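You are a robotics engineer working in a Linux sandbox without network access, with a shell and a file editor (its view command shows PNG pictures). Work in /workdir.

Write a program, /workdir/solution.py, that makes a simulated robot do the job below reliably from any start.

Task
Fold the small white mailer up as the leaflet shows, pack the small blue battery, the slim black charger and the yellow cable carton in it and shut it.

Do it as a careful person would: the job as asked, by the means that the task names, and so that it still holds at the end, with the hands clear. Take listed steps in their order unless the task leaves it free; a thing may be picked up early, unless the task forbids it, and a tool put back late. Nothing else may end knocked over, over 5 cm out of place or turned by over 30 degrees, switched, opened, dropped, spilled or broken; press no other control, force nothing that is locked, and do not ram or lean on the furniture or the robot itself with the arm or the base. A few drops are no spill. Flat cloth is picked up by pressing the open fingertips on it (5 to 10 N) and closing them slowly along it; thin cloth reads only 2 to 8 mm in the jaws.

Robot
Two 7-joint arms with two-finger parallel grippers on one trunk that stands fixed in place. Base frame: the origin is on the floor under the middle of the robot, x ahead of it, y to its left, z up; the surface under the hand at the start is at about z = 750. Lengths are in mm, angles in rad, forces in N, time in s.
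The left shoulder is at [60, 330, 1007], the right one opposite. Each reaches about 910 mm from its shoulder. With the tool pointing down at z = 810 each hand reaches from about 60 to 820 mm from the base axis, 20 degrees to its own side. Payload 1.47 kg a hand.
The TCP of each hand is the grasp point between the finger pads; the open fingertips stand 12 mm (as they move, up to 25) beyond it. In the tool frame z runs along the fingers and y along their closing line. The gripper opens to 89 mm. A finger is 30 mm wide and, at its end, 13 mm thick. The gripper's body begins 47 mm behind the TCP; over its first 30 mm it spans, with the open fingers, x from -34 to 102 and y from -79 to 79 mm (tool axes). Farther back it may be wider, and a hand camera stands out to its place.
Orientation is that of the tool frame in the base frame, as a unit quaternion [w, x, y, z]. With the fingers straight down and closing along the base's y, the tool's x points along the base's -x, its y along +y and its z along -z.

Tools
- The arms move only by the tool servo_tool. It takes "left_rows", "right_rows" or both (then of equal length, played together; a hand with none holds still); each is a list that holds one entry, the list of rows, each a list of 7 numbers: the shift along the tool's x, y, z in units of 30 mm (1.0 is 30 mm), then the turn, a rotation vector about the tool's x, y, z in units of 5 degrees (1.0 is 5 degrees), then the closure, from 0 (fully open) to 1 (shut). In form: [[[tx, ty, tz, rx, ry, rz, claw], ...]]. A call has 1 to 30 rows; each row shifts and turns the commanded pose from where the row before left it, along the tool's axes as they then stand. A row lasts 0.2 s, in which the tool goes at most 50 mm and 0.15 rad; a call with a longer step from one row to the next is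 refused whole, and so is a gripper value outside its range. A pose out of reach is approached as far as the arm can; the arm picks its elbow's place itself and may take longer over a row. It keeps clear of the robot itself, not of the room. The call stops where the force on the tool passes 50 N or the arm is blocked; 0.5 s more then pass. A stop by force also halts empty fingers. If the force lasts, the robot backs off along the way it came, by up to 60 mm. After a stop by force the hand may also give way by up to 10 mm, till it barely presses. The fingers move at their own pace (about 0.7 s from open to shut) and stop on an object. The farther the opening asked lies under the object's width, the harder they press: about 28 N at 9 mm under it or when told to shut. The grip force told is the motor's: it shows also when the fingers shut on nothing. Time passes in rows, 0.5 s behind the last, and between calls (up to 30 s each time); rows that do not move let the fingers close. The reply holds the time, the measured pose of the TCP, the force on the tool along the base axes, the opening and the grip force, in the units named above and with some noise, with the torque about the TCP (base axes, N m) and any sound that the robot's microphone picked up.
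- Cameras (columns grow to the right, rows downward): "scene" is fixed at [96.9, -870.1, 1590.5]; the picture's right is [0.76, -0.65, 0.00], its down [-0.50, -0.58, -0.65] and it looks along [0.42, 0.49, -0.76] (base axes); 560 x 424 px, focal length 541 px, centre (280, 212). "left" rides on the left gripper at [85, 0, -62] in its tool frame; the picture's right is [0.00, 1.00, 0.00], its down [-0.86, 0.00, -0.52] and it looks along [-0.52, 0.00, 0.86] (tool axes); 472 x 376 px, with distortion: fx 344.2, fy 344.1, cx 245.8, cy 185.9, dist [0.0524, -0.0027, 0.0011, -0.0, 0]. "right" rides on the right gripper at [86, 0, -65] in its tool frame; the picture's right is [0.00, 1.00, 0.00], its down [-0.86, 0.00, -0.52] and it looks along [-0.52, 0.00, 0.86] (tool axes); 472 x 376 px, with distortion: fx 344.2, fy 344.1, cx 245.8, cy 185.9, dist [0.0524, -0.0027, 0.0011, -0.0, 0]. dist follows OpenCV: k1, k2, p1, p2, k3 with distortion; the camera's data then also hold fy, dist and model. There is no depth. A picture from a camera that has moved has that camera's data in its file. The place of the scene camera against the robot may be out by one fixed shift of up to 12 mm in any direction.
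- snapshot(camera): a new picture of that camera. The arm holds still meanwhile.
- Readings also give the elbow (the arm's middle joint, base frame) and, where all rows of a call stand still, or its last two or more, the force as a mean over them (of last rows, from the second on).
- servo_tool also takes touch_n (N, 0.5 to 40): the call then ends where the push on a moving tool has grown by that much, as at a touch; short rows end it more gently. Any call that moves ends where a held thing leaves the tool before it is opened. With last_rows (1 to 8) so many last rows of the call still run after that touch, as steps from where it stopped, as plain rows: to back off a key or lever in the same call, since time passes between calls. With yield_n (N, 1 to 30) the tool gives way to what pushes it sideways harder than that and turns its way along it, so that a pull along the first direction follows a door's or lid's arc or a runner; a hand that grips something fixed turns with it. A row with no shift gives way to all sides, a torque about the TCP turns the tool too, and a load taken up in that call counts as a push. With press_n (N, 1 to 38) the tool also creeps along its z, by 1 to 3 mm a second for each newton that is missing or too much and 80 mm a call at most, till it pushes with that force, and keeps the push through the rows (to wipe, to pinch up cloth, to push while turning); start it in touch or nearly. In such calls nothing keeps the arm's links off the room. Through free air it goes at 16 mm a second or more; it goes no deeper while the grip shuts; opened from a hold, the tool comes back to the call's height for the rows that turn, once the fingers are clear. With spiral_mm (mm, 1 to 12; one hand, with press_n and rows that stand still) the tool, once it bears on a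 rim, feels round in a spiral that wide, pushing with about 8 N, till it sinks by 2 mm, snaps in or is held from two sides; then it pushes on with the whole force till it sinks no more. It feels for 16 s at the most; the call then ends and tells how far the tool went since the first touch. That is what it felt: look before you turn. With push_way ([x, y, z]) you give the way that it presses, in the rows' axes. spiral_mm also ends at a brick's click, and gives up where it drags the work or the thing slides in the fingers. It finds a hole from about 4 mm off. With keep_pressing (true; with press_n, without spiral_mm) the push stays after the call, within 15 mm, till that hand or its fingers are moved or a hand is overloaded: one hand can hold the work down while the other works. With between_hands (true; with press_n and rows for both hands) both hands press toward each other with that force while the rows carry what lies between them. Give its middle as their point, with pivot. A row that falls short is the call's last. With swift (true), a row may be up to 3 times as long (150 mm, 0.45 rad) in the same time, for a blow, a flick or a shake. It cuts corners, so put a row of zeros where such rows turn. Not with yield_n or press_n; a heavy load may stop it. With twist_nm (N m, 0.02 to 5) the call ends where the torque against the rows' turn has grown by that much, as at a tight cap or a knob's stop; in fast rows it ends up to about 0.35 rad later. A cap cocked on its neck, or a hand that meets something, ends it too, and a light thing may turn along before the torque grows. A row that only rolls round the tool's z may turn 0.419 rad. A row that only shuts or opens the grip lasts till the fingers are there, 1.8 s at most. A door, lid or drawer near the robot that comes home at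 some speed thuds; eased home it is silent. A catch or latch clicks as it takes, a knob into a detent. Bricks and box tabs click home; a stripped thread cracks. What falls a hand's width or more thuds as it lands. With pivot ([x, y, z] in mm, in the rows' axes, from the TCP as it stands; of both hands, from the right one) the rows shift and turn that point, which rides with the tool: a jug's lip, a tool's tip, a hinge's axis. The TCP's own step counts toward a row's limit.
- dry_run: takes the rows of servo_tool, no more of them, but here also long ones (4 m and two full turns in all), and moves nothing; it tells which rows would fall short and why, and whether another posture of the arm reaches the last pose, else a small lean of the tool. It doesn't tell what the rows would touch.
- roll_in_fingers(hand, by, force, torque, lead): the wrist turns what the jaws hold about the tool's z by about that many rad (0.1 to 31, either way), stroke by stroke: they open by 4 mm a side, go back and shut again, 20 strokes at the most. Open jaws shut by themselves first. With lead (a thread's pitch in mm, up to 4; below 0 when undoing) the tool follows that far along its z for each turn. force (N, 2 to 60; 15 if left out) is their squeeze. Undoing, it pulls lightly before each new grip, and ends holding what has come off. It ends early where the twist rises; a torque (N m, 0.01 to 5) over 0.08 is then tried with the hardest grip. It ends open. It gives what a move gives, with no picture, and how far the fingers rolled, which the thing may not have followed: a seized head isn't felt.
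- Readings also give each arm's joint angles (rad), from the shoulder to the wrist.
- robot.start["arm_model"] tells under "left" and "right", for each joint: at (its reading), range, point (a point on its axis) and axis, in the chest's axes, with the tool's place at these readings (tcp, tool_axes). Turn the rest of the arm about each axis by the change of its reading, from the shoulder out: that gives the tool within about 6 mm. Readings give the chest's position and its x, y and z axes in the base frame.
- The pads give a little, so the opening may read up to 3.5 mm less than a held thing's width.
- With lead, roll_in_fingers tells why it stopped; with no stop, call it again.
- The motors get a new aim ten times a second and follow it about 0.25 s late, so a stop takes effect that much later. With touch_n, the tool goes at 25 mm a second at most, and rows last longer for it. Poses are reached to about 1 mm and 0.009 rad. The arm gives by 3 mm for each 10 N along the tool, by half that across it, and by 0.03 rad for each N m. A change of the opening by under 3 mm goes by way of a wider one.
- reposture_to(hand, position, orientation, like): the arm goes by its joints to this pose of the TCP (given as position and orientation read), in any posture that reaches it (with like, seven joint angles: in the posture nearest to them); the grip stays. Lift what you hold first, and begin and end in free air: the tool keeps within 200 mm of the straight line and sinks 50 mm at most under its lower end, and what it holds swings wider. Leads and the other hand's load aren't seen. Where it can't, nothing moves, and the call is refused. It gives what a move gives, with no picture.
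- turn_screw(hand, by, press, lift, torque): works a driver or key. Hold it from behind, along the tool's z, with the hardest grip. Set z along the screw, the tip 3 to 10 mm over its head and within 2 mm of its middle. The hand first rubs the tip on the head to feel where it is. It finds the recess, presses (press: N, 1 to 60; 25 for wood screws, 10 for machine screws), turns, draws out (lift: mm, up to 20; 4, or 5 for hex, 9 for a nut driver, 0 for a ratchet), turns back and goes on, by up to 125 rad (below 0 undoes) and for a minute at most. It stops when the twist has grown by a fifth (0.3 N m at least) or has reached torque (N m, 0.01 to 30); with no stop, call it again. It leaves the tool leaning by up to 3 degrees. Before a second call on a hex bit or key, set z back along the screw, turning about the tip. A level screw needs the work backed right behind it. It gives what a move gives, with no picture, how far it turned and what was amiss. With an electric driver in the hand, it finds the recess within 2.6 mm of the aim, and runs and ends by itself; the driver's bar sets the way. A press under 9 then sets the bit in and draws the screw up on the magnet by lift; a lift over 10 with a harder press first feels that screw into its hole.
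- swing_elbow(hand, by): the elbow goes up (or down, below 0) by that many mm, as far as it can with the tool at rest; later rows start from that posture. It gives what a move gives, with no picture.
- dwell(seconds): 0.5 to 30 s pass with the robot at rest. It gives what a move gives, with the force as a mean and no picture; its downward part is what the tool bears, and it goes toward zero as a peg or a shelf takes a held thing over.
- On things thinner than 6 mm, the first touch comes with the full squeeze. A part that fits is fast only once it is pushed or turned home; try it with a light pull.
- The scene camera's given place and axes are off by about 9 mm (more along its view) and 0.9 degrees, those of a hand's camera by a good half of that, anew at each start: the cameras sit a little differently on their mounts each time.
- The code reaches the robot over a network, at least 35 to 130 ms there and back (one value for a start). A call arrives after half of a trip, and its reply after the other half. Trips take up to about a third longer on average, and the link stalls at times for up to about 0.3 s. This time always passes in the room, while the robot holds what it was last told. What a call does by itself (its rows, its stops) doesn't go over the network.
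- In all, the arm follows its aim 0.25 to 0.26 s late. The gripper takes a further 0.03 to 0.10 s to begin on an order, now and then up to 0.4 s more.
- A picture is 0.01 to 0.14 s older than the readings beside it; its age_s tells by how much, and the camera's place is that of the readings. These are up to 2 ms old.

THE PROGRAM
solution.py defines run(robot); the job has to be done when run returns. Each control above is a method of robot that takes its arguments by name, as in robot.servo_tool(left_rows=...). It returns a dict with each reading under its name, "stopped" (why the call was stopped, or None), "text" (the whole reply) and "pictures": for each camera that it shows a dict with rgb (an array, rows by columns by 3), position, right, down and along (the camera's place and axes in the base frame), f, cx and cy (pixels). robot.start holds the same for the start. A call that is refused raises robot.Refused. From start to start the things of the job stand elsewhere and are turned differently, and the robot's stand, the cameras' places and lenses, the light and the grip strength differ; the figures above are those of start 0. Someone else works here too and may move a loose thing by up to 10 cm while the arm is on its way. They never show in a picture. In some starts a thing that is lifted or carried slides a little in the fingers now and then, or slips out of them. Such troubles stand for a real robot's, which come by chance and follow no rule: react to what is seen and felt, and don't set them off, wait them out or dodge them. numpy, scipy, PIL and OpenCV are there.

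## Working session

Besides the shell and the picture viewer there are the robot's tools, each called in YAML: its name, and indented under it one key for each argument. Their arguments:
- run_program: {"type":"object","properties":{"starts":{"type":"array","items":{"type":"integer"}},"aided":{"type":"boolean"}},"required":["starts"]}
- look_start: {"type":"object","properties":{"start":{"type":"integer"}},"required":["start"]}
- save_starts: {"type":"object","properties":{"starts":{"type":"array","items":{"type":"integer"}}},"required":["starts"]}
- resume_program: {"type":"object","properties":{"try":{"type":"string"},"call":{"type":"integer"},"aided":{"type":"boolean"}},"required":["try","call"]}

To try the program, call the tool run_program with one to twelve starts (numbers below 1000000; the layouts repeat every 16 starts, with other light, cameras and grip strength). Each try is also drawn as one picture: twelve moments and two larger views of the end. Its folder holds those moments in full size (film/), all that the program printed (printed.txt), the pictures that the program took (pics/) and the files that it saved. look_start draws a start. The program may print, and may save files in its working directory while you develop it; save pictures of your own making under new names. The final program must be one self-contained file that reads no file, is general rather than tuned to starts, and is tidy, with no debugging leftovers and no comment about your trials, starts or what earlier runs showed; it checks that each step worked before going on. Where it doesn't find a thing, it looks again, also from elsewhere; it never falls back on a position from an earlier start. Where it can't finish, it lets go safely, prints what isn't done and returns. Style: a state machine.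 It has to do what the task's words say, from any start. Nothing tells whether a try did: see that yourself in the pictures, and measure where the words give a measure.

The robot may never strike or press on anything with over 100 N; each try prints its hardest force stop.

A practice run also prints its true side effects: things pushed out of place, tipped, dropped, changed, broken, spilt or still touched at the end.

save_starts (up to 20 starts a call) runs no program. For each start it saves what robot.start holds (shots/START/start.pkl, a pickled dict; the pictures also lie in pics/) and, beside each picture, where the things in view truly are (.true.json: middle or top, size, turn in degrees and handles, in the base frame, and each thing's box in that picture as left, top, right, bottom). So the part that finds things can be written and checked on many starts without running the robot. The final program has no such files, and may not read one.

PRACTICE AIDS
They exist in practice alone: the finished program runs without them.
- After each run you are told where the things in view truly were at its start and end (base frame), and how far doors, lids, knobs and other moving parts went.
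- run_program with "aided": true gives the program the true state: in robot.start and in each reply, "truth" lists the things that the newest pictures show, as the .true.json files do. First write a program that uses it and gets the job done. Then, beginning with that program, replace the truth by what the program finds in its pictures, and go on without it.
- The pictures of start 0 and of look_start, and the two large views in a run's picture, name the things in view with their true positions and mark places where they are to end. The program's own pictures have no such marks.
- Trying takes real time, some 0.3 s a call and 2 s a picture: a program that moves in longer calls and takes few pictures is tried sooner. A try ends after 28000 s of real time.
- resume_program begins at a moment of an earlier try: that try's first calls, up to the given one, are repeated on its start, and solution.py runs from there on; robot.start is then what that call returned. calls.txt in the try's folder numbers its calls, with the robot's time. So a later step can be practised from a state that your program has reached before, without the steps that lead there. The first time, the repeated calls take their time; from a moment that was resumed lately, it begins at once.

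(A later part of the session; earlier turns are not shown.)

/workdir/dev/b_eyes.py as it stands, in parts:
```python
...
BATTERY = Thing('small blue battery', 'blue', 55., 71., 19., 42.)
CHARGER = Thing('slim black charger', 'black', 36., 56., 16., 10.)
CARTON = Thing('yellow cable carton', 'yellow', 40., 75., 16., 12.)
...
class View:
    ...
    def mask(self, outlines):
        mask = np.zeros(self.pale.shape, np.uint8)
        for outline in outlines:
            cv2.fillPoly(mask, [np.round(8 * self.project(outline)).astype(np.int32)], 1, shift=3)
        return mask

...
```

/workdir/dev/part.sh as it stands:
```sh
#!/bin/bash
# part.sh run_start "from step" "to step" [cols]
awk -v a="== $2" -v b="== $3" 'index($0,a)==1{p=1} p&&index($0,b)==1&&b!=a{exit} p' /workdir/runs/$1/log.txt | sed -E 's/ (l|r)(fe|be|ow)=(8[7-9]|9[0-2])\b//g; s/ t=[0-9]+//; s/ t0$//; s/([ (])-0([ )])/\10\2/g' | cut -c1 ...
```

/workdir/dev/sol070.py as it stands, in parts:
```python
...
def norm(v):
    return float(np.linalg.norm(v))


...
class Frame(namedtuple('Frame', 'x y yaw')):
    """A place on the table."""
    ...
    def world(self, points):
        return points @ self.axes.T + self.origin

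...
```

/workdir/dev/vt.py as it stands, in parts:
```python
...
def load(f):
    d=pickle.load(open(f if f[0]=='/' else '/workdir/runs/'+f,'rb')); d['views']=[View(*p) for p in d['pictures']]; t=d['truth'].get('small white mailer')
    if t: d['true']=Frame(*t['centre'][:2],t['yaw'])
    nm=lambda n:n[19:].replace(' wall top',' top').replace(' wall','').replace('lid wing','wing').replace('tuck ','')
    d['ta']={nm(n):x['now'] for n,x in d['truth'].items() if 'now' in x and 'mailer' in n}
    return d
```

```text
truly, at the end (base frame, mm): small white mailer left wall top middle [385.0, 43.0, 815.0], turned to 87.9 degrees (shut 90.0, open 0.0); small white mailer left outer wall middle [385.0, 47.0, 783.0], turned to 89.6 degrees (shut 90.0, open 0.0); small white mailer left lid wing middle [386.0, 35.0, 789.0], turned to 90.6 degrees (shut 90.0, open 0.0); small white mailer left inner wall middle [385.0, 40.0, 784.0], turned to 91.5 degrees (shut 90.0, open 0.0); small white mailer left front ear middle [353.0, 44.0, 784.0], turned to 89.4 degrees (shut 90.0, open 0.0); small white mailer right wall top middle [381.0, -127.0, 814.0], turned to 90.7 degrees (shut 90.0, open 0.0); small white mailer lid middle [383.0, -42.0, 812.0], turned to 91.4 degrees (shut 90.0, open 0.0); small white mailer right outer wall middle [381.0, -130.0, 783.0], turned to 89.6 degrees (shut 90.0, open 0.0); small white mailer right lid wing middle [382.0, -118.0, 789.0], turned to 91.0 degrees (shut 90.0, open 0.0); small white mailer right inner wall middle [381.0, -123.0, 784.0], turned to 88.7 degrees (shut 90.0, open 0.0); small white mailer right front ear middle [348.0, -126.0, 784.0], turned to 89.5 degrees (shut 90.0, open 0.0); small white mailer back wall middle [434.0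, -43.0, 783.0], turned to 91.2 degrees (shut 90.0, open 0.0); small white mailer tuck flap middle [334.0, -41.0, 782.0], turned to 88.0 degrees (shut 90.0, open 0.0); small white mailer front wall middle [328.0, -40.0, 783.0], turned to 83.9 degrees (shut 90.0, open 0.0); mailer leaflet middle [601.0, -613.0, 883.0], turned -95.0 degrees
truly, parts that move: small white mailer left inner wall turns from 90 (shut) to 0 (open) degrees: -0 at the start, -0 to 109 on the way, 91.5 at the end; small white mailer left wall top turns from 90 (shut) to 0 (open) degrees: -0 at the start, -0 to 97 on the way, 87.9 at the end; small white mailer left outer wall turns from 90 (shut) to 0 (open) degrees: -0 at the start, -0 to 90.7 on the way, 89.6 at the end; small white mailer left back ear turns from 90 (shut) to 0 (open) degrees: 0 at the start, -45.5 to 172 on the way, 89.5 at the end; small white mailer left front ear turns from 90 (shut) to 0 (open) degrees: -0 at the start, -1.4 to 172 on the way, 89.4 at the end; small white mailer left lid wing turns from 90 (shut) to 0 (open) degrees: 0 at the start, 0 to 172 on the way, 90.6 at the end; small white mailer right front ear turns from 90 (shut) to 0 (open) degrees: -0 at the start, -1.4 to 172 on the way, 89.5 at the end; small white mailer right outer wall turns from 90 (shut) to 0 (open) degrees: -0 at the start, -0 to 90.6 on the way, 89.6 at the end
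Trouble in "pack the cable carton": the yellow cable carton is not in the fingers
Trouble in "pack the cable carton": the fingers met the top of the yellow cable carton
Trouble in "pack the battery": the small blue battery is not in the fingers
Trouble in "pack the battery": the small blue battery is not in the fingers
The mailer is folded, packed and shut.

start 68: the program ran to its end; ended at 697 s after 335 calls; force stops 0; side effects: none; picture: runs/076_start68/film.png
truly, at the start (base frame, mm): small white mailer middle [515.0, 186.0, 751.0], turned 159.0 degrees; small blue battery middle [636.0, 347.0, 759.0], turned -174.0 degrees; small white mailer inside top [513.0, 182.0, 753.0], turned 159.0 degrees; slim black charger middle [627.0, -95.0, 758.0], turned -134.0 degrees; yellow cable carton middle [627.0, -180.0, 758.0], turned -80.0 degrees; small white mailer tuck flap middle [427.0, -40.0, 751.0], turned to -0.0 degrees (shut 90.0, open 0.0); small white mailer right inner wall middle [339.0, 254.0, 751.0], turned to -0.0 degrees (shut 90.0, open 0.0); small white mailer right wall top middle [370.0, 242.0, 751.0], turned to -0.0 degrees (shut 90.0, open 0.0); small white mailer right outer wall middle [403.0, 229.0, 751.0], turned to -0.0 degrees (shut 90.0, open 0.0); small white mailer right front ear middle [444.0, 301.0, 751.0], turned to -0.0 degrees (shut 90.0, open 0.0); small white mailer lid middle [455.0, 33.0, 751.0], turned to -0.0 degrees (shut 90.0, open 0.0); small white mailer right lid wing middle [362.0, 69.0, 751.0], turned to 0.0 degrees (shut 90.0, open 0.0); small white mailer right back ear middle [385.0, 149.0, 751.0], turned to 0.0 degrees (shut 90.0, open 0.0); small white mailer left lid wing middle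 [549.0, -3.0, 751.0], turned to 0.0 degrees (shut 90.0, open 0.0); small white mailer front wall middle [545.0, 263.0, 751.0], turned to -0.0 degrees (shut 90.0, open 0.0); small white mailer back wall middle [485.0, 108.0, 751.0], turned to -0.0 degrees (shut 90.0, open 0.0)
truly, at the end (base frame, mm): small white mailer left wall top middle [382.0, 177.0, 815.0], turned to 84.2 degrees (shut 90.0, open 0.0); small white mailer left outer wall middle [382.0, 180.0, 783.0], turned to 89.6 degrees (shut 90.0, open 0.0); small white mailer left lid wing middle [385.0, 168.0, 789.0], turned to 90.8 degrees (shut 90.0, open 0.0); small white mailer left inner wall middle [382.0, 173.0, 785.0], turned to 95.1 degrees (shut 90.0, open 0.0); small white mailer left front ear middle [349.0, 178.0, 784.0], turned to 89.4 degrees (shut 90.0, open 0.0); small white mailer right wall top middle [376.0, 6.0, 815.0], turned to 88.5 degrees (shut 90.0, open 0.0); small white mailer lid middle [381.0, 92.0, 812.0], turned to 93.5 degrees (shut 90.0, open 0.0); small white mailer right outer wall middle [376.0, 3.0, 783.0], turned to 89.5 degrees (shut 90.0, open 0.0); small white mailer right lid wing middle [380.0, 14.0, 789.0], turned to 90.0 degrees (shut 90.0, open 0.0); small white mailer right inner wall middle [376.0, 10.0, 784.0], turned to 90.9 degrees (shut 90.0, open 0.0); small white mailer right front ear middle [344.0, 8.0, 784.0], turned to 89.4 degrees (shut 90.0, open 0.0); small white mailer back wall middle [431.0, 90.0, 783.0], turned to 89.1 degrees (shut 90.0, open 0.0); small white mailer tuck flap middle [331.0, 93.0, 782.0], turned to 85.7 degrees (shut 90.0, open 0.0); small white mailer front wall middle [324.0, 93.0, 782.0], turned to 83.4 degrees (shut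 90.0, open 0.0); mailer leaflet middle [588.0, -470.0, 883.0], turned -91.0 degrees
truly, parts that move: small white mailer tuck flap turns from 90 (shut) to 0 (open) degrees: -0 at the start, -0.7 to 115.5 on the way, 85.7 at the end; small white mailer right inner wall turns from 90 (shut) to 0 (open) degrees: -0 at the start, -0.1 to 109.1 on the way, 90.9 at the end; small white mailer right wall top turns from 90 (shut) to 0 (open) degrees: -0 at the start, -1.1 to 96.6 on the way, 88.5 at the end; small white mailer right outer wall turns from 90 (shut) to 0 (open) degrees: -0 at the start, -0 to 90.6 on the way, 89.5 at the end; small white mailer right front ear turns from 90 (shut) to 0 (open) degrees: -0 at the start, -26.4 to 172 on the way, 89.4 at the end; small white mailer lid turns from 90 (shut) to 0 (open) degrees: -0 at the start, -4.9 to 93.9 on the way, 93.5 at the end; small white mailer right lid wing turns from 90 (shut) to 0 (open) degrees: 0 at the start, 0 to 172 on the way, 90 at the end; small white mailer right back ear turns from 90 (shut) to 0 (open) degrees: 0 at the start, -46.2 to 172 on the way, 89.4 at the end
The mailer is folded, packed and shut.

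start 69: the program ran to its end; ended at 709 s after 337 calls; force stops 0; side effects: none; picture: runs/076_start69/film.png
truly, at the start (base frame, mm): small white mailer middle [436.0, 34.0, 751.0], turned -84.0 degrees; small blue battery middle [587.0, 328.0, 759.0], turned -5.0 degrees; small white mailer inside top [440.0, 34.0, 753.0], turned -84.0 degrees; slim black charger middle [631.0, -311.0, 758.0], turned -91.0 degrees; yellow cable carton middle [707.0, -158.0, 758.0], turned -111.0 degrees; small white mailer left wall top middle [420.0, 188.0, 751.0], turned to -0.0 degrees (shut 90.0, open 0.0); small white mailer left outer wall middle [424.0, 153.0, 751.0], turned to -0.0 degrees (shut 90.0, open 0.0); small white mailer left inner wall middle [417.0, 221.0, 751.0], turned to -0.0 degrees (shut 90.0, open 0.0); small white mailer left back ear middle [506.0, 149.0, 751.0], turned to 0.0 degrees (shut 90.0, open 0.0); small white mailer left front ear middle [344.0, 132.0, 751.0], turned to -0.0 degrees (shut 90.0, open 0.0); small white mailer back wall middle [519.0, 42.0, 751.0], turned to -0.0 degrees (shut 90.0, open 0.0); small white mailer left lid wing middle [589.0, 150.0, 751.0], turned to 0.0 degrees (shut 90.0, open 0.0); small white mailer front wall middle [354.0, 25.0, 751.0], turned to 0.0 degrees (shut 90.0, open 0.0); small white mailer right inner wall middle [456.0, -154.0, 751.0], turned to -0.0 degrees (shut 90.0, open 0.0); small white mailer right wall top middle [453.0, -120.0, 751.0], turned to -0.0 degrees (shut 90.0, open 0.0); small white mailer right outer wall middle [449.0, -86.0, 751.0], turned to -0.0 degrees (shut 90.0, open 0.0)
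truly, at the end (base frame, mm): small white mailer left wall top middle [405.0, 95.0, 815.0], turned to 89.6 degrees (shut 90.0, open 0.0); small white mailer left outer wall middle [405.0, 98.0, 783.0], turned to 89.5 degrees (shut 90.0, open 0.0); small white mailer left lid wing middle [408.0, 86.0, 789.0], turned to 90.8 degrees (shut 90.0, open 0.0); small white mailer left inner wall middle [405.0, 91.0, 784.0], turned to 89.8 degrees (shut 90.0, open 0.0); small white mailer left front ear middle [374.0, 95.0, 784.0], turned to 89.4 degrees (shut 90.0, open 0.0); small white mailer right wall top middle [403.0, -76.0, 814.0], turned to 93.7 degrees (shut 90.0, open 0.0); small white mailer lid middle [406.0, 9.0, 812.0], turned to 92.7 degrees (shut 90.0, open 0.0); small white mailer right outer wall middle [403.0, -79.0, 783.0], turned to 89.6 degrees (shut 90.0, open 0.0); small white mailer right lid wing middle [406.0, -67.0, 789.0], turned to 90.8 degrees (shut 90.0, open 0.0); small white mailer right front ear middle [371.0, -75.0, 784.0], turned to 89.4 degrees (shut 90.0, open 0.0); small white mailer right inner wall middle [403.0, -72.0, 783.0], turned to 85.7 degrees (shut 90.0, open 0.0); small white mailer back wall middle [456.0, 9.0, 783.0], turned to 89.9 degrees (shut 90.0, open 0.0); small white mailer tuck flap middle [356.0, 10.0, 782.0], turned to 86.6 degrees (shut 90.0, open 0.0); small white mailer front wall middle [350.0, 10.0, 783.0], turned to 84.7 degrees (shut 90.0, open 0.0); mailer leaflet middle [648.0, -570.0, 883.0], turned -91.0 degrees
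truly, parts that move: small white mailer left wall top turns from 90 (shut) to 0 (open) degrees: -0 at the start, -0 to 96.4 on the way, 89.6 at the end; small white mailer left outer wall turns from 90 (shut) to 0 (open) degrees: -0 at the start, -0 to 90.7 on the way, 89.5 at the end; small white mailer left inner wall turns from 90 (shut) to 0 (open) degrees: -0 at the start, -0 to 103.4 on the way, 89.8 at the end; small white mailer left back ear turns from 90 (shut) to 0 (open) degrees: 0 at the start, -41.1 to 172 on the way, 89.4 at the end; small white mailer left front ear turns from 90 (shut) to 0 (open) degrees: -0 at the start, -37 to 172 on the way, 89.4 at the end; small white mailer back wall turns from 90 (shut) to 0 (open) degrees: -0 at the start, -0 to 152.7 on the way, 89.9 at the end; small white mailer left lid wing turns from 90 (shut) to 0 (open) degrees: 0 at the start, 0 to 172 on the way, 90.8 at the end; small white mailer front wall turns from 90 (shut) to 0 (open) degrees: 0 at the start, 0 to 149.9 on the way, 84.7 at the end
The mailer is folded, packed and shut.

start 71: the program ran to its end; ended at 535 s after 255 calls; force stops 0; side effects: none; picture: runs/076_start71/film.png
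truly, at the start (base frame, mm): small white mailer middle [342.0, 128.0, 751.0], turned -119.0 degrees; small blue battery middle [525.0, 342.0, 759.0], turned 60.0 degrees; small white mailer inside top [346.0, 126.0, 753.0], turned -119.0 degrees; slim black charger middle [621.0, -92.0, 758.0], turned 51.0 degrees; yellow cable carton middle [520.0, -169.0, 758.0], turned -167.0 degrees; small white mailer right lid wing middle [437.0, -39.0, 751.0], turned to 0.0 degrees (shut 90.0, open 0.0); small white mailer right back ear middle [361.0, -5.0, 751.0], turned to 0.0 degrees (shut 90.0, open 0.0); small white mailer left wall top middle [417.0, 264.0, 751.0], turned to -0.0 degrees (shut 90.0, open 0.0); small white mailer left outer wall middle [400.0, 233.0, 751.0], turned to -0.0 degrees (shut 90.0, open 0.0); small white mailer left front ear middle [323.0, 262.0, 751.0], turned to -0.0 degrees (shut 90.0, open 0.0); small white mailer tuck flap middle [554.0, 11.0, 751.0], turned to -0.0 degrees (shut 90.0, open 0.0); small white mailer left inner wall middle [434.0, 294.0, 751.0], turned to -0.0 degrees (shut 90.0, open 0.0); small white mailer lid middle [486.0, 49.0, 751.0], turned to -0.0 degrees (shut 90.0, open 0.0); small white mailer left back ear middle [466.0, 183.0, 751.0], turned to 0.0 degrees (shut 90.0, open 0.0); small white mailer right inner wall middle [250.0, -37.0, 751.0], turned to -0.0 degrees (shut 90.0, open 0.0); small white mailer right wall top middle [267.0, -7.0, 751.0], turned to -0.0 degrees (shut 90.0, open 0.0)
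truly, at the end (base frame, mm): small white mailer middle [378.0, 90.0, 751.0], turned -90.0 degrees; small blue battery middle [525.0, 342.0, 759.0], turned 60.0 degrees; slim black charger middle [621.0, -92.0, 758.0], turned 51.0 degrees; yellow cable carton middle [520.0, -169.0, 758.0], turned -167.0 degrees; small white mailer left lid wing middle [437.0, 189.0, 864.0], turned to 1.1 degrees (shut 90.0, open 0.0); small white mailer right lid wing middle [436.0, -11.0, 864.0], turned to 0.0 degrees (shut 90.0, open 0.0); small white mailer tuck flap middle [440.0, 89.0, 942.0], turned to 1.0 degrees (shut 90.0, open 0.0); small white mailer left wall top middle [379.0, 175.0, 814.0], turned to 93.2 degrees (shut 90.0, open 0.0); small white mailer lid middle [437.0, 89.0, 864.0], turned to 0.9 degrees (shut 90.0, open 0.0); small white mailer left back ear middle [410.0, 175.0, 783.0], turned to 89.4 degrees (shut 90.0, open 0.0); small white mailer left inner wall middle [379.0, 171.0, 783.0], turned to 86.1 degrees (shut 90.0, open 0.0); small white mailer right wall top middle [378.0, 4.0, 815.0], turned to 89.0 degrees (shut 90.0, open 0.0); small white mailer back wall middle [432.0, 89.0, 783.0], turned to 86.3 degrees (shut 90.0, open 0.0); small white mailer right outer wall middle [378.0, 1.0, 783.0], turned to 89.5 degrees (shut 90.0, open 0.0); big white box middle [836.0, -113.0, 812.0], turned -91.0 degrees; small white mailer front wall middle [324.0, 90.0, 783.0], turned to 85.4 degrees (shut 90.0, open 0.0)
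truly, parts that move: small white mailer right lid wing turns from 90 (shut) to 0 (open) degrees: 0 at the start, 0 to 0.1 on the way, 0 at the end; small white mailer right back ear turns from 90 (shut) to 0 (open) degrees: 0 at the start, -50.5 to 172 on the way, 89.4 at the end; small white mailer left wall top turns from 90 (shut) to 0 (open) degrees: -0 at the start, -0 to 96.6 on the way, 93.2 at the end; small white mailer left outer wall turns from 90 (shut) to 0 (open) degrees: -0 at the start, -0 to 90.6 on the way, 89.5 at the end; small white mailer left front ear turns from 90 (shut) to 0 (open) degrees: -0 at the start, -0.3 to 172 on the way, 89.4 at the end; small white mailer tuck flap turns from 90 (shut) to 0 (open) degrees: -0 at the start, -0 to 3.2 on the way, 1 at the end; small white mailer left inner wall turns from 90 (shut) to 0 (open) degrees: -0 at the start, -0 to 102.7 on the way, 86.1 at the end; small white mailer lid turns from 90 (shut) to 0 (open) degrees: -0 at the start, -1.4 to 9.4 on the way, 0.9 at the end
Trouble in "pack the charger": the slim black charger is not where it was
Trouble in "pack the charger": the slim black charger is not where it was
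Trouble in "pack the charger": the slim black charger is not where it was
Trouble in "pack the charger": the slim black charger is not where it was
Trouble in "pack the charger": the slim black charger is not where it was
Not done: pack the charger, pack the cable carton, pack the battery, fold the left wing, fold the right wing, fold the flap, shut the lid

start 74: the program ran to its end; ended at 690 s after 348 calls; force stops 0; side effects: none; picture: runs/076_start74/film.png
truly, at the start (base frame, mm): small white mailer middle [409.0, 86.0, 751.0], turned -121.0 degrees; small blue battery middle [665.0, 170.0, 759.0], turned -147.0 degrees; small white mailer inside top [412.0, 84.0, 753.0], turned -121.0 degrees; slim black charger middle [704.0, -88.0, 758.0], turned -147.0 degrees; yellow cable carton middle [539.0, -253.0, 758.0], turned 126.0 degrees; small white mailer right lid wing middle [498.0, -85.0, 751.0], turned to 0.0 degrees (shut 90.0, open 0.0); small white mailer right back ear middle [423.0, -48.0, 751.0], turned to 0.0 degrees (shut 90.0, open 0.0); small white mailer right wall top middle [329.0, -46.0, 751.0], turned to -0.0 degrees (shut 90.0, open 0.0); small white mailer right inner wall middle [311.0, -75.0, 751.0], turned to -0.0 degrees (shut 90.0, open 0.0); small white mailer right outer wall middle [347.0, -17.0, 751.0], turned to -0.0 degrees (shut 90.0, open 0.0); small white mailer lid middle [549.0, 1.0, 751.0], turned to -0.0 degrees (shut 90.0, open 0.0); small white mailer back wall middle [480.0, 43.0, 751.0], turned to -0.0 degrees (shut 90.0, open 0.0); small white mailer tuck flap middle [616.0, -39.0, 751.0], turned to -0.0 degrees (shut 90.0, open 0.0); small white mailer right front ear middle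 [283.0, 36.0, 751.0], turned to -0.0 degrees (shut 90.0, open 0.0); small white mailer left front ear middle [395.0, 220.0, 751.0], turned to -0.0 degrees (shut 90.0, open 0.0); small white mailer left outer wall middle [471.0, 189.0, 751.0], turned to -0.0 degrees (shut 90.0, open 0.0)
truly, at the end (base frame, mm): small white mailer left wall top middle [375.0, 156.0, 815.0], turned to 89.9 degrees (shut 90.0, open 0.0); small white mailer left outer wall middle [375.0, 159.0, 783.0], turned to 89.5 degrees (shut 90.0, open 0.0); small white mailer left lid wing middle [378.0, 147.0, 789.0], turned to 90.7 degrees (shut 90.0, open 0.0); small white mailer left inner wall middle [375.0, 152.0, 784.0], turned to 89.5 degrees (shut 90.0, open 0.0); small white mailer left front ear middle [343.0, 157.0, 784.0], turned to 89.4 degrees (shut 90.0, open 0.0); small white mailer right wall top middle [371.0, -15.0, 814.0], turned to 90.8 degrees (shut 90.0, open 0.0); small white mailer lid middle [375.0, 71.0, 812.0], turned to 92.9 degrees (shut 90.0, open 0.0); small white mailer right outer wall middle [371.0, -18.0, 783.0], turned to 89.5 degrees (shut 90.0, open 0.0); small white mailer right lid wing middle [374.0, -6.0, 789.0], turned to 90.8 degrees (shut 90.0, open 0.0); small white mailer right front ear middle [339.0, -14.0, 784.0], turned to 89.5 degrees (shut 90.0, open 0.0); small white mailer right inner wall middle [371.0, -11.0, 784.0], turned to 88.6 degrees (shut 90.0, open 0.0); small white mailer back wall middle [425.0, 69.0, 783.0], turned to 89.7 degrees (shut 90.0, open 0.0); small white mailer tuck flap middle [325.0, 72.0, 782.0], turned to 86.4 degrees (shut 90.0, open 0.0); small white mailer front wall middle [318.0, 72.0, 783.0], turned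 to 83.8 degrees (shut 90.0, open 0.0); red switch of the socket block middle [430.0, 455.0, 778.0], turned to -12.0 degrees (shut -12.0, open 12.0); mailer leaflet middle [586.0, -538.0, 883.0], turned -93.0 degrees
truly, parts that move: small white mailer right lid wing turns from 90 (shut) to 0 (open) degrees: 0 at the start, 0 to 172 on the way, 90.8 at the end; small white mailer right back ear turns from 90 (shut) to 0 (open) degrees: 0 at the start, -43.7 to 172 on the way, 89.4 at the end; small white mailer right wall top turns from 90 (shut) to 0 (open) degrees: -0 at the start, -0.9 to 95.6 on the way, 90.8 at the end; small white mailer right inner wall turns from 90 (shut) to 0 (open) degrees: -0 at the start, -0.2 to 109.2 on the way, 88.6 at the end; small white mailer right outer wall turns from 90 (shut) to 0 (open) degrees: -0 at the start, -0 to 90.7 on the way, 89.5 at the end; small white mailer lid turns from 90 (shut) to 0 (open) degrees: -0 at the start, -7.8 to 93.5 on the way, 92.9 at the end; small white mailer back wall turns from 90 (shut) to 0 (open) degrees: -0 at the start, -0 to 153.5 on the way, 89.7 at the end; small white mailer tuck flap turns from 90 (shut) to 0 (open) degrees: -0 at the start, -1.3 to 112.3 on the way, 86.4 at the end
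The mailer is folded, packed and shut.
```

```bash
cd /workdir && dev/part.sh 076_start71 "pack the charger" zzz 150 | head -32; for s in 72 75; do echo; dev/part.sh 076_start$s "pack the charger" "pack the cable" 150 | head -16; done
```

```text
== pack the charger cpu 37
[198] released l(-49 -60 98)F(-1 1 0)w42.1 fw=85 liw=86 lwt=93 riw=90 rwt=89 M(-1 -1 1) y0
   [206] saw small blue battery 0.87 [527.0, 339.0, 60.0] err 2 -3 0
   [206] saw slim black charger 0.74 [620.0, -90.0, 50.0] err -1 2 -2
   [206] saw yellow cable carton 0.95 [521.0, -169.0, 14.0] err 1 0 0
grasp slim black charger 16 140
   [209] saw slim black charger 0.48 [618.0, -67.0, 82.0] err -3 25 32
TROUBLE the slim black charger is not where it was
[209] trouble l(-220 9 245)F(0 -1 0) r(165 226 138)F(0 1 1)w69.6 bw=86 lwt=93 riw=90 rwt=89 M(-1 -1 1) y0
== pack the charger cpu 42
   [217] saw small blue battery 0.87 [526.0, 339.0, 60.0] err 1 -3 0
   [217] saw slim black charger 0.72 [621.0, -89.0, 45.0] err 0 3 -6
   [217] saw yellow cable carton 0.94 [521.0, -168.0, 12.0] err 1 1 -1
grasp slim black charger 13 135
   [220] saw slim black charger 0.49 [619.0, -64.0, 88.0] err -2 28 38
TROUBLE the slim black charger is not where it was
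[220] trouble l(-219 10 245)F(1 0 0) r(162 227 137)F(0 1 -1)w70.1 bw=86 lwt=93 riw=90 rwt=89 M(-1 -1 1) y0
== pack the charger cpu 47
   [228] saw small blue battery 0.87 [526.0, 340.0, 60.0] err 1 -2 0
   [228] saw slim black charger 0.74 [621.0, -90.0, 51.0] err 0 2 0
   [228] saw yellow cable carton 0.94 [521.0, -168.0, 14.0] err 1 1 0
grasp slim black charger 14 141
   [231] saw slim black charger 0.46 [619.0, -65.0, 45.0] err -2 27 -6
TROUBLE the slim black charger is not where it was
[231] trouble l(-219 10 244)F(0 -0 1) r(165 223 136)F(-1 -1 0)w69.5 bw=86 lwt=93 riw=90 rwt=89 M(-1 -1 1) y0
== pack the charger cpu 53
   [239] saw small blue battery 0.87 [526.0, 339.0, 60.0] err 1 -3 0
   [239] saw slim black charger 0.76 [620.0, -91.0, 50.0] err -1 1 -2
   [239] saw yellow cable carton 0.95 [521.0, -169.0, 14.0] err 1 0 0
grasp slim black charger 15 140
   [242] saw slim black charger 0.46 [613.0, -79.0, 141.0] err -8 13 -90
TROUBLE the slim black charger is not where it was

== pack the charger cpu 36
[206] released l(-50 -60 98)F(1 0 -0)w42.3 fw=86 liw=88 lwt=91 riw=92 rwt=87 M(4 -1 1) y0
   [214] saw small blue battery 0.82 [653.0, 280.0, 147.0] err 2 0 1
   [214] saw slim black charger 0.87 [576.0, -242.0, 110.0] err 1 4 2
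   [214] saw yellow cable carton 0.81 [588.0, -318.0, 69.0] err 1 3 0
drag slim black charger [ 576. -242.  110.] [ 584. -197.  110.] 11.320150104125247 [20, 38]
   [217] saw slim black charger 0.86 [578.0, -243.0, 104.0] err 3 3 -4
TROUBLE there was nothing under the fingers
[220] trouble l(-217 9 245)F(0 -0 0) r(272 186 15)F(1 0 1) liw=88 lwt=91 riw=92 rwt=87 M(4 -1 1) y0
== pack the charger cpu 47
   [228] saw small blue battery 0.81 [653.0, 281.0, 147.0] err 2 1 1
   [228] saw slim black charger 0.85 [601.0, -177.0, 99.0] err 1 4 -3
   [228] saw yellow cable carton 0.82 [587.0, -317.0, 69.0] err 0 4 0
grasp slim black charger 27 9
   [231] saw slim black charger 0.85 [606.0, -180.0, 106.0] err 6 1 4
[234] gripped r(197 219 6)F(0 -0 0)w36.2 bw=86 lwt=91 riw=92 rwt=87 M(4 -1 1) y0

== pack the charger cpu 32
[193] released l(-49 -62 99)F(-1 0 -0)w42.0 fw=86 liw=92 lwt=87 riw=87 rwt=93 M(2 -2 1) y0
   [201] saw small blue battery 0.85 [707.0, 208.0, 16.0] err -1 0 -0
   [201] saw slim black charger 0.86 [727.0, -268.0, 46.0] err -1 4 -0
   [201] saw yellow cable carton 0.91 [794.0, -385.0, 104.0] err -1 2 2
drag slim black charger [ 727. -268.   46.] [ 735. -224.   46.] 12.75 [-1, 43]
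   [206] saw slim black charger 0.85 [729.0, -271.0, 48.0] err 1 1 1
TROUBLE there was nothing under the fingers
[209] trouble l(-221 11 246)F(1 0 0) r(289 294 15)F(0 -0 -1) liw=92 lwt=87 M(2 -2 1) y0
== pack the charger cpu 42
   [218] saw small blue battery 0.85 [707.0, 209.0, 16.0] err -1 1 -0
   [218] saw slim black charger 0.86 [696.0, -331.0, 34.0] err 0 4 -0
   [218] saw yellow cable carton 0.90 [794.0, -385.0, 102.0] err -1 2 1
drag slim black charger [ 696. -331.   34.] [ 718. -292.   34.] 12.75 [6, 45]
   [221] saw slim black charger 0.87 [695.0, -331.0, 33.0] err -1 4 -2
[227] dragged r(314 278 22)F(1 0 7) liw=92 lwt=87 M(2 -2 1) y0
```

```bash
cd /workdir && sed -n 1,325p dev/b_eyes.py | grep -n "def \|^class \|^[A-Z_]* = " ; sed -n '/def find_thing/,$p' dev/b_eyes.py; cat dev/vi.py | head -40
```

```text
4:CARD = 2.8
5:CREASE = 51.6      # of the front and the back wall, from the middle of the floor
6:WALL = 62.7
7:LID = 99.6
8:RIM = 66.          # height of the folded side walls
9:SIDE_WALL = 84.8   # their middle
14:def mailer_panels():
16:    def symmetric(half):
41:PANELS = mailer_panels()
44:def folded(angles):
57:BATTERY = Thing('small blue battery', 'blue', 55., 71., 19., 42.)
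58:CHARGER = Thing('slim black charger', 'black', 36., 56., 16., 10.)
59:CARTON = Thing('yellow cable carton', 'yellow', 40., 75., 16., 12.)
64:def paleness(colours):
69:class View:
72:    def __init__(self, hand, picture, mount):
84:    def is_table(self, colours):
88:    def eye(self):
91:    def project(self, points):
104:    def sample(image, pixels):
108:    def plan(self, image, middle, cells, cell, height=0.):
114:    def on_table(self, points):
119:    def mask(self, outlines):
125:    def smoothed(self, image, how, place, length):
130:    def colour(self, name, place, packed):
150:def search(views, images, outlines, middle, span, yaws, cell, ring):
176:class Eyes:
181:    def __init__(self, robot):
185:    def view(self, hand, reply=None):
191:    def rim(view, frame, faces, spacing=6.):
204:    def edges(self, view, frame, faces, reach):
241:    def fit(self, views, frame, angles, calibrate=False, firm=False):
250:        def model(values):
256:        def misses(values, seen):
278:    def find_mailer(self, views, angles, near=None):
280:        def images(view):
290:    def stands_out(view, frame, angles, changes):
299:    def table_edge(views, before):
311:    def find_thing(views, thing, near, span, packed=False):
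313:        def images(view):
    def find_thing(views, thing, near, span, packed=False):
        """The score and the place of a thing; its width lies along the place's yaw."""
        def images(view):
            colour = view.colour(thing.colour, near, packed)
            whole = view.smoothed(colour, cv2.MORPH_CLOSE, near, thing.label)
            ground = (1 - colour) * (ramp(view.pale, 0.86, 0.74) if span > 100 else 1)   # a wide search keeps to bare table
            return 2 * whole - 1, 2 * ground - 1

        top = np.array([(x * thing.width / 2, y * thing.length / 2, thing.height)
                        for x, y in ((-1, -1), (1, -1), (1, 1), (-1, 1))])
        low = top - thing.height * Z * (0.3 if thing is CARTON else 1)   # the carton's sides are as dark as the table
        outlines = [top] + [np.array([top[i - 1], top[i], low[i], low[i - 1]]) for i in range(4)]
        place = search(views, images, outlines, near, span, range(0, 180, 12), 3., 9)[1]
        return search(views, images, outlines, place, 12, place.yaw + np.arange(-9, 9.1, 1.5), 1., 7)

"""vi.py glob [show] : item finding on closer/seek/inside pictures"""
import sys; exec(open('/workdir/dev/vt.py').read())
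from multiprocessing import Pool
TH={t.name:t for t in (BATTERY,CHARGER,CARTON)}
def err(p,t): return p.x-t['centre'][0],p.y-t['centre'][1],wrap(2*(p.yaw-t['yaw']))/2
def one(f):
    d=load(f); out=[]
    if 'closer' in f:
        th=TH[d['thing']]; s,p=Eyes.find_thing(d['views'],th,Frame(*d['frame']),45); out.append(('closer',th.colour,f[14:-4],0,s,*err(p,d['truth'][th.name]),p))
    elif 'seek' in f:
        for th in TH.values():
            t=d['truth'].get(th.name)
            if not t or t['centre'][0]<d['frame'][0]+60 and abs(t['centre'][1]-d['frame'][1])<90: continue
            (s,p),k=max((Eyes.find_thing([v],th,(d['edge']+230,v.eye[1]),300),k) for k,v in enumerate(d['views'])); out.append(('seek',th.colour,f[14:-4],k,s,*err(p,t),p))
    elif abs(d['true'].local(d['views'][0].eye)[0])<30 and d['angles'].get('right outer') and not d['angles'].get('flap') and abs(d['hands'][d['views'][0].hand][2]-45)>12:
        for th in TH.values():
            t=d['truth'].get(th.name)
            if t and norm(d['true'].local(vec(*t['centre']))[:2])<70 and t['centre'][2]<790:
                s,p=Eyes.find_thing(d['views'],th,d['true'],70,packed=True); out.append(('inside',th.colour,f[14:-4],0,s,*err(p,t),p))
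    return out
if __name__=='__main__':
    cv2.setNumThreads(1); kinds=sys.argv[2].split(',') if len(sys.argv)>2 else ('closer','seek','look')
    R=sum(Pool(2).map(one,sorted(f for k in kinds for f in glob.glob('/workdir/runs/'+sys.argv[1]+f'/{k}_*.pkl')),1),[]); bad=[]
    for k in sorted({r[:2] for r in R}):
        r=[x for x in R if x[:2]==k]; a=np.array([x[4:8] for x in r]); E=np.hypot(a[:,1],a[:,2])+abs(a[:,3])/2
        print(k,len(r),'score mean %.2f'%a[:,0].mean(),'low',np.sort(a[:,0])[:3].round(2),'err median %.1f'%np.median(E),'high',np.sort(E)[-3:].round(1))
        bad+=[(e+max(0,.6-x[4])*30,x) for e,x in zip(E,r)]
    ims=[]
    for _,x in sorted(bad,key=lambda b:-b[0])[:8]:
        d=load(x[2]+'.pkl'); v=d['views'][x[3]]; th=[t for t in TH.values() if t.colour==x[1]][0]; im=overlay(v,boxes=[(th,x[8])],sc=2)
        c=np.clip((2*v.project(vec(*d['truth'][th.name]['centre']))).astype(int),(175,150),(944-175,752-150)); im=im[c[1]-150:c[1]+150,c[0]-175:c[0]+175].copy()
        cv2.putText(im,f'{x[2][9:]} {x[4]:.2f} '+' '.join('%.0f'%q for q in x[5:8]),(4,14),0,.5,(0,255,255),1); ims.append(im)
    show(ims,4)
```

```bash
cd /workdir && python3 dev/vi.py 076_start71 closer; sed -n 60,175p dev/b_eyes.py; cat dev/vt.py
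```

```text
('closer', 'black') 5 score mean 0.47 low [0.46 0.46 0.47] err median 46.5 high [46.5 58.9 60.7]


# ---------------------------------------------------------------- sight

def paleness(colours):
    """About 1 for card, and 0.5 for the table."""
    return colours[..., 2] / colours[..., 1]


class View:
    """A hand camera's picture.  `mount` corrects the camera's given place: a shift and a turn in its own axes."""

    def __init__(self, hand, picture, mount):
        self.hand, self.picture, self.mount = hand, picture, mount
        self.axes = np.array([picture['right'], picture['down'], picture['along']], float).T
        self.rgb = cv2.GaussianBlur(np.asarray(picture['rgb'], np.float32), (0, 0), 0.7) + 2
        red, green, blue = cv2.split(self.rgb)
        self.pale = paleness(self.rgb)
        wood = (self.pale < 0.62) & (green > 30)
        self.level = float(np.median(green[wood])) if wood.sum() > 2000 else 0.6 * float(np.median(green))
        lit = ramp(green / self.level, 0.45, 0.65)
        self.card = ramp(self.pale, 0.66, 0.78) * ramp(self.pale, 1.35, 1.2) * lit
        self.table = ramp(self.pale, 0.72, 0.6) * ramp(green / self.level, 0.3, 0.45) * ramp(red / green, 0.95, 1.05)

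    def is_table(self, colours):
        return (paleness(colours) < 0.68) & (colours[..., 0] > colours[..., 1]) & (colours[..., 1] > 0.2 * self.level)

    @property
    def eye(self):
        return vec(*self.picture['position']) + self.axes @ self.mount[:3]

    def project(self, points):
        picture = self.picture
        seen = (points - self.eye) @ (self.axes @ expm(self.mount[3:] / 400))
        depth = np.maximum(seen[..., 2], 1.)
        x, y = np.clip(seen[..., 0] / depth, -3, 3), np.clip(seen[..., 1] / depth, -3, 3)
        k1, k2, p1, p2, k3 = picture.get('dist', (0, 0, 0, 0, 0))
        r2 = x * x + y * y
        near = np.minimum(r2, 1.)
        gain = 1 + near * (k1 + near * (k2 + near * k3))
        x, y = x * gain + 2 * p1 * x * y + p2 * (r2 + 2 * x * x), y * gain + p1 * (r2 + 2 * y * y) + 2 * p2 * x * y
        return np.stack([picture['cx'] + picture['f'] * x, picture['cy'] + picture.get('fy', picture['f']) * y], -1)

    @staticmethod
    def sample(image, pixels):
        """The image at a two-dimensional array of pixels; 0 outside of it."""
        return cv2.remap(np.asarray(image, np.float32), pixels.astype(np.float32), None, cv2.INTER_LINEAR)

    def plan(self, image, middle, cells, cell, height=0.):
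        """The image laid on the table: a square map whose rows run along the base's x."""
        steps = np.arange(-cells, cells + 1) * cell
        x, y = np.meshgrid(middle[0] + steps, middle[1] + steps, indexing='ij')
        return self.sample(image, self.project(np.stack([x, y, np.full_like(x, TABLE + height)], -1)))

    def on_table(self, points):
        """The places on the table that the points hide."""
        eye = self.eye
        return eye + (points - eye) * (eye[2] - TABLE) / np.maximum(eye[2] - points[..., 2:], 20)

    def mask(self, outlines):
        mask = np.zeros(self.pale.shape, np.uint8)
        for outline in outlines:
            cv2.fillPoly(mask, [np.round(8 * self.project(outline)).astype(np.int32)], 1, shift=3)
        return mask

    def smoothed(self, image, how, place, length):
        """The image without its dark (how: closing) or bright (opening) details under this length at a place."""
        size = 1 + 2 * round(length / 2 * self.picture['f'] / norm(vec(*place[:2], TABLE) - self.eye))
        return cv2.morphologyEx(np.asarray(image, np.float32), how, np.ones((size, size)))

    def colour(self, name, place, packed):
        """How much each pixel looks like one of the things, as it lies on the table or in the mailer."""
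        red, green, blue = cv2.split(self.rgb)
        bluish = ramp((blue - red) / self.level, 0.18, 0.33)
        if name == 'blue':
            return bluish
        if name == 'black':
            shade, grey = green / self.smoothed(green, cv2.MORPH_CLOSE, place, 55), ramp(self.pale, 0.62, 0.76) * (1 - bluish)
            if packed:
                return grey * ramp(shade, 0.7, 0.5)
            return np.maximum(grey * ramp(green / self.level, 1.3, 1.1), ramp(shade, 0.5, 0.35) * (1 - bluish))
        yellowish = ramp(self.pale, 0.66, 0.56)
        if packed:
            return yellowish
        wood = self.pale < 0.66
        chroma = np.where(wood, green - blue, np.median((green - blue)[wood]) if wood.any() else 1.)
        around = self.smoothed(self.smoothed(chroma, cv2.MORPH_CLOSE, place, 10), cv2.MORPH_OPEN, place, 55)
        return yellowish * ramp(chroma / (around + 1), 1.1, 1.3)


def search(views, images, outlines, middle, span, yaws, cell, ring):
    """Lays a thing's silhouette on the table at all places and yaws, and returns the best score and place.

    `images(view)` gives the evidence for lying inside the silhouette and in a ring around it.
    """
    reach = max(np.abs(outline[:, :2]).max() for outline in outlines)
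    half, cells = int((1.5 * reach + 40 + ring) / cell), int(span / cell)
    maps = [[view.plan(image, middle, half + cells, cell) for image in images(view)] for view in views]
    disc = cv2.getStructuringElement(cv2.MORPH_ELLIPSE, (2 * round(ring / cell) + 1,) * 2)
    best = (-math.inf, None)
    for yaw in yaws:
        frame, scores = Frame(*middle[:2], yaw), 0.
        for view, (within, around) in zip(views, maps):
            inside = np.zeros((2 * half + 1,) * 2, np.uint8)
            for outline in outlines:
                points = (view.on_table(frame.world(outline)) - frame.origin)[:, 1::-1] / cell + half
                cv2.fillPoly(inside, [np.round(8 * points).astype(np.int32)], 1, shift=3)
            for image, shape in ((within, inside), (around, cv2.dilate(inside, disc) - inside)):
                weights = shape.astype(np.float32) / max(1, int(shape.sum()))
                scores = scores + cv2.matchTemplate(image, weights, cv2.TM_CCORR) / (2 * len(views))
        index = np.unravel_index(scores.argmax(), scores.shape)
        if scores[index] > best[0]:
            best = float(scores[index]), Frame(*(vec(*middle[:2]) + (vec(*index) - cells) * cell), yaw)
    return best


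"""offline vision tests"""
import sys,os,glob,json,time,types; os.makedirs('/tmp/mock',exist_ok=True); os.chdir('/tmp/mock')
exec(open('/workdir/dev/a_base.py').read()+open('/workdir/dev/b_eyes.py').read())
def pic(f):
    c=json.load(open(f[:-4]+'.json')); c['rgb']=cv2.imread(f)[:,:,::-1].copy(); return c
def truth(i):
    T={}
    for f in glob.glob(f'/workdir/shots/{i%16}/pics/*.true.json'):
        t=json.load(open(f)); T.update({x['name']:x for x in (t if isinstance(t,list) else t['things'])})
    return T
def V(e,f):
    h='left' if 'left' in os.path.basename(f) else 'right'; return View(h,pic(f),e.mount[h])
def overlay(v,place=None,angles={},seen=None,boxes=(),sc=1):
    im=cv2.resize(np.ascontiguousarray(v.picture['rgb'][:,:,::-1]),None,fx=sc,fy=sc,interpolation=cv2.INTER_CUBIC); P=lambda p:np.round(((v.project(p)+.5)*sc-.5)*8).astype('i4')
    if place:
        for o,n in folded(angles).values(): cv2.polylines(im,[P(place.world(o+n*1.4))],True,(0,0,255),1,shift=3)
    for t,pl in boxes:
        cv2.polylines(im,[P(pl.world(np.array([(x*t.width/2,y*t.length/2,t.height) for x,y in((-1,-1),(1,-1),(1,1),(-1,1))])))],True,(255,0,255),1,shift=3)
    if seen:
        for q in seen[2]: cv2.circle(im,tuple(np.round((q+.5)*sc-.5).astype(int)),1,(0,255,0),-1)
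    return im
def show(ims,cols=3):
    ims=list(ims); ims+=[ims[0]*0]*(-len(ims)%cols); cv2.imwrite('/workdir/pics/a.png',np.vstack([np.hstack(ims[i:i+cols]) for i in range(0,len(ims),cols)]))
import pickle
def load(f):
    d=pickle.load(open(f if f[0]=='/' else '/workdir/runs/'+f,'rb')); d['views']=[View(*p) for p in d['pictures']]; t=d['truth'].get('small white mailer')
    if t: d['true']=Frame(*t['centre'][:2],t['yaw'])
    nm=lambda n:n[19:].replace(' wall top',' top').replace(' wall','').replace('lid wing','wing').replace('tuck ','')
    d['ta']={nm(n):x['now'] for n,x in d['truth'].items() if 'now' in x and 'mailer' in n}
    return d
```

View /workdir/pics/a.png

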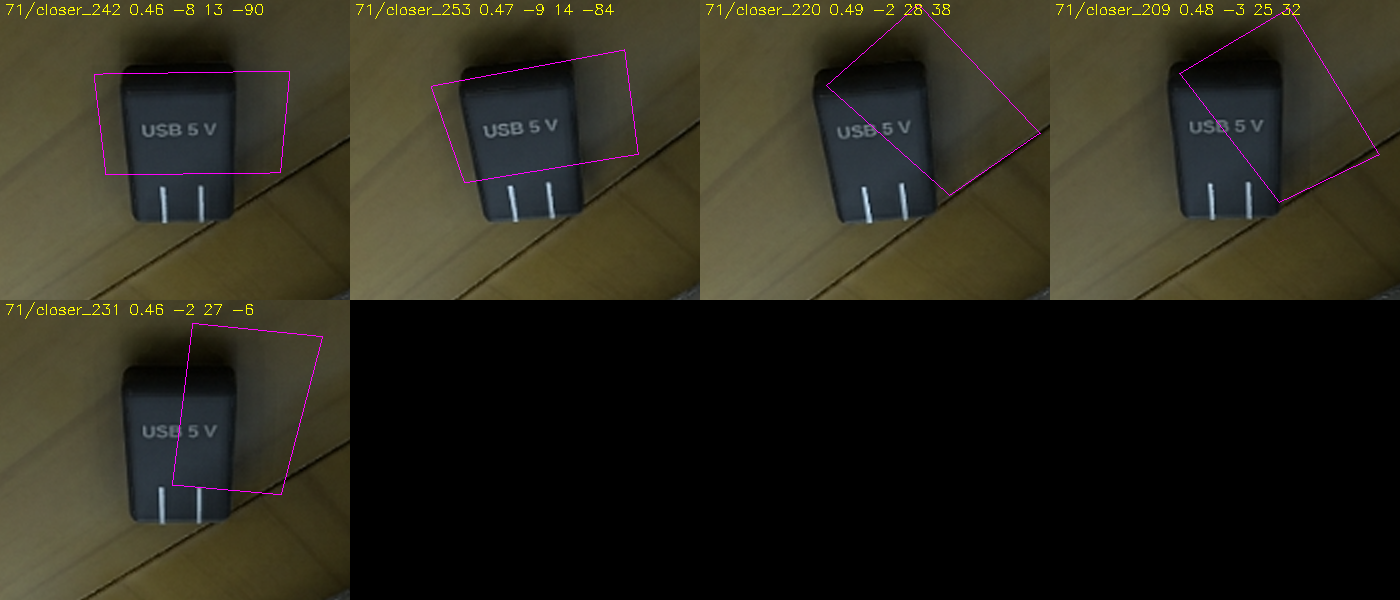

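```bash
cd /workdir && cat > dev/vc.py <<'E'
"""colour statistics of the things' tops and of the table around them"""
import sys; exec(open('/workdir/dev/vt.py').read())
TH={t.name:t for t in (BATTERY,CHARGER,CARTON)}
rows=[]
for f in sorted(glob.glob('/workdir/runs/0[67]*/closer_*.pkl')):
    d=load(f); th=TH[d['thing']]; t=d['truth'].get(th.name)
    if not t or th is CARTON: continue
    v=d['views'][0]; fr=Frame(*t['centre'][:2],t['yaw'])
    if norm(fr.origin-Frame(*d['frame']).origin)>15: continue
    top=np.array([(x*th.width*.4,y*th.length*.4,th.height) for x,y in((-1,-1),(1,-1),(1,1),(-1,1))])
    m=v.mask([fr.world(top)])>0
    ring=(v.mask([fr.world(top*(2.3,1.9,0))])>0)&~(v.mask([fr.world(top*(1.5,1.4,1)),fr.world(top*(1.5,1.4,0))])>0)
    c=v.rgb[m]; g=v.rgb[ring]
    if th is BATTERY: c=c[(c[:,2]/c[:,0])>np.median(c[:,2]/c[:,0])]
    c=np.median(c,0)
    rows.append((th.colour,f[14:-4],v.level,*c,(c[2]-c[0])/v.level,c[2]/c[0],c[2]/c[1],c[1]/v.level,*np.percentile(g[:,2]/g[:,1],[10,50,90])))
for col in('black','blue'):
    r=[x for x in rows if x[0]==col]; a=np.array([x[2:] for x in r])
    print(col,len(r),'level r g b | (b-r)/lev b/r b/g g/lev | ring pale 10 50 90')
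    for p in(0,5,50,95,100): print(p,np.percentile(a,p,0).round(2).tolist())
for x in rows:
    if 'start71' in x[1]: print(x[1],np.round(x[2:],2).tolist()); break
E
python3 dev/vc.py
```

```text
black 90 level r g b | (b-r)/lev b/r b/g g/lev | ring pale 10 50 90
0 [49.23, 22.51, 23.08, 20.08, -0.05, 0.84, 0.87, 0.25, 0.34, 0.41, 0.46]
5 [59.79, 23.57, 25.05, 25.3, -0.01, 0.97, 0.96, 0.34, 0.42, 0.46, 0.5]
50 [83.34, 41.77, 43.84, 45.07, 0.05, 1.11, 1.05, 0.5, 0.5, 0.55, 0.6]
95 [114.25, 55.87, 60.02, 65.64, 0.23, 1.35, 1.14, 0.78, 0.58, 0.69, 0.84]
100 [139.04, 81.14, 85.73, 96.16, 0.24, 1.52, 1.24, 1.36, 0.74, 0.85, 1.07]
blue 60 level r g b | (b-r)/lev b/r b/g g/lev | ring pale 10 50 90
0 [67.29, 39.08, 61.69, 107.82, 0.18, 1.11, 1.12, 0.83, 0.4, 0.43, 0.47]
5 [71.17, 41.26, 65.66, 122.37, 0.47, 1.32, 1.19, 0.87, 0.43, 0.46, 0.49]
50 [85.19, 61.03, 82.72, 147.83, 0.97, 2.42, 1.76, 0.99, 0.5, 0.55, 0.67]
95 [104.85, 137.88, 144.32, 198.14, 1.25, 3.28, 2.04, 1.6, 0.62, 0.76, 0.93]
100 [118.41, 164.4, 178.95, 221.29, 1.34, 3.55, 2.06, 1.63, 0.67, 0.77, 0.94]
076_start71/closer_209 [68.04, 44.12, 52.72, 59.38, 0.22, 1.35, 1.13, 0.77, 0.51, 0.68, 0.81]
```

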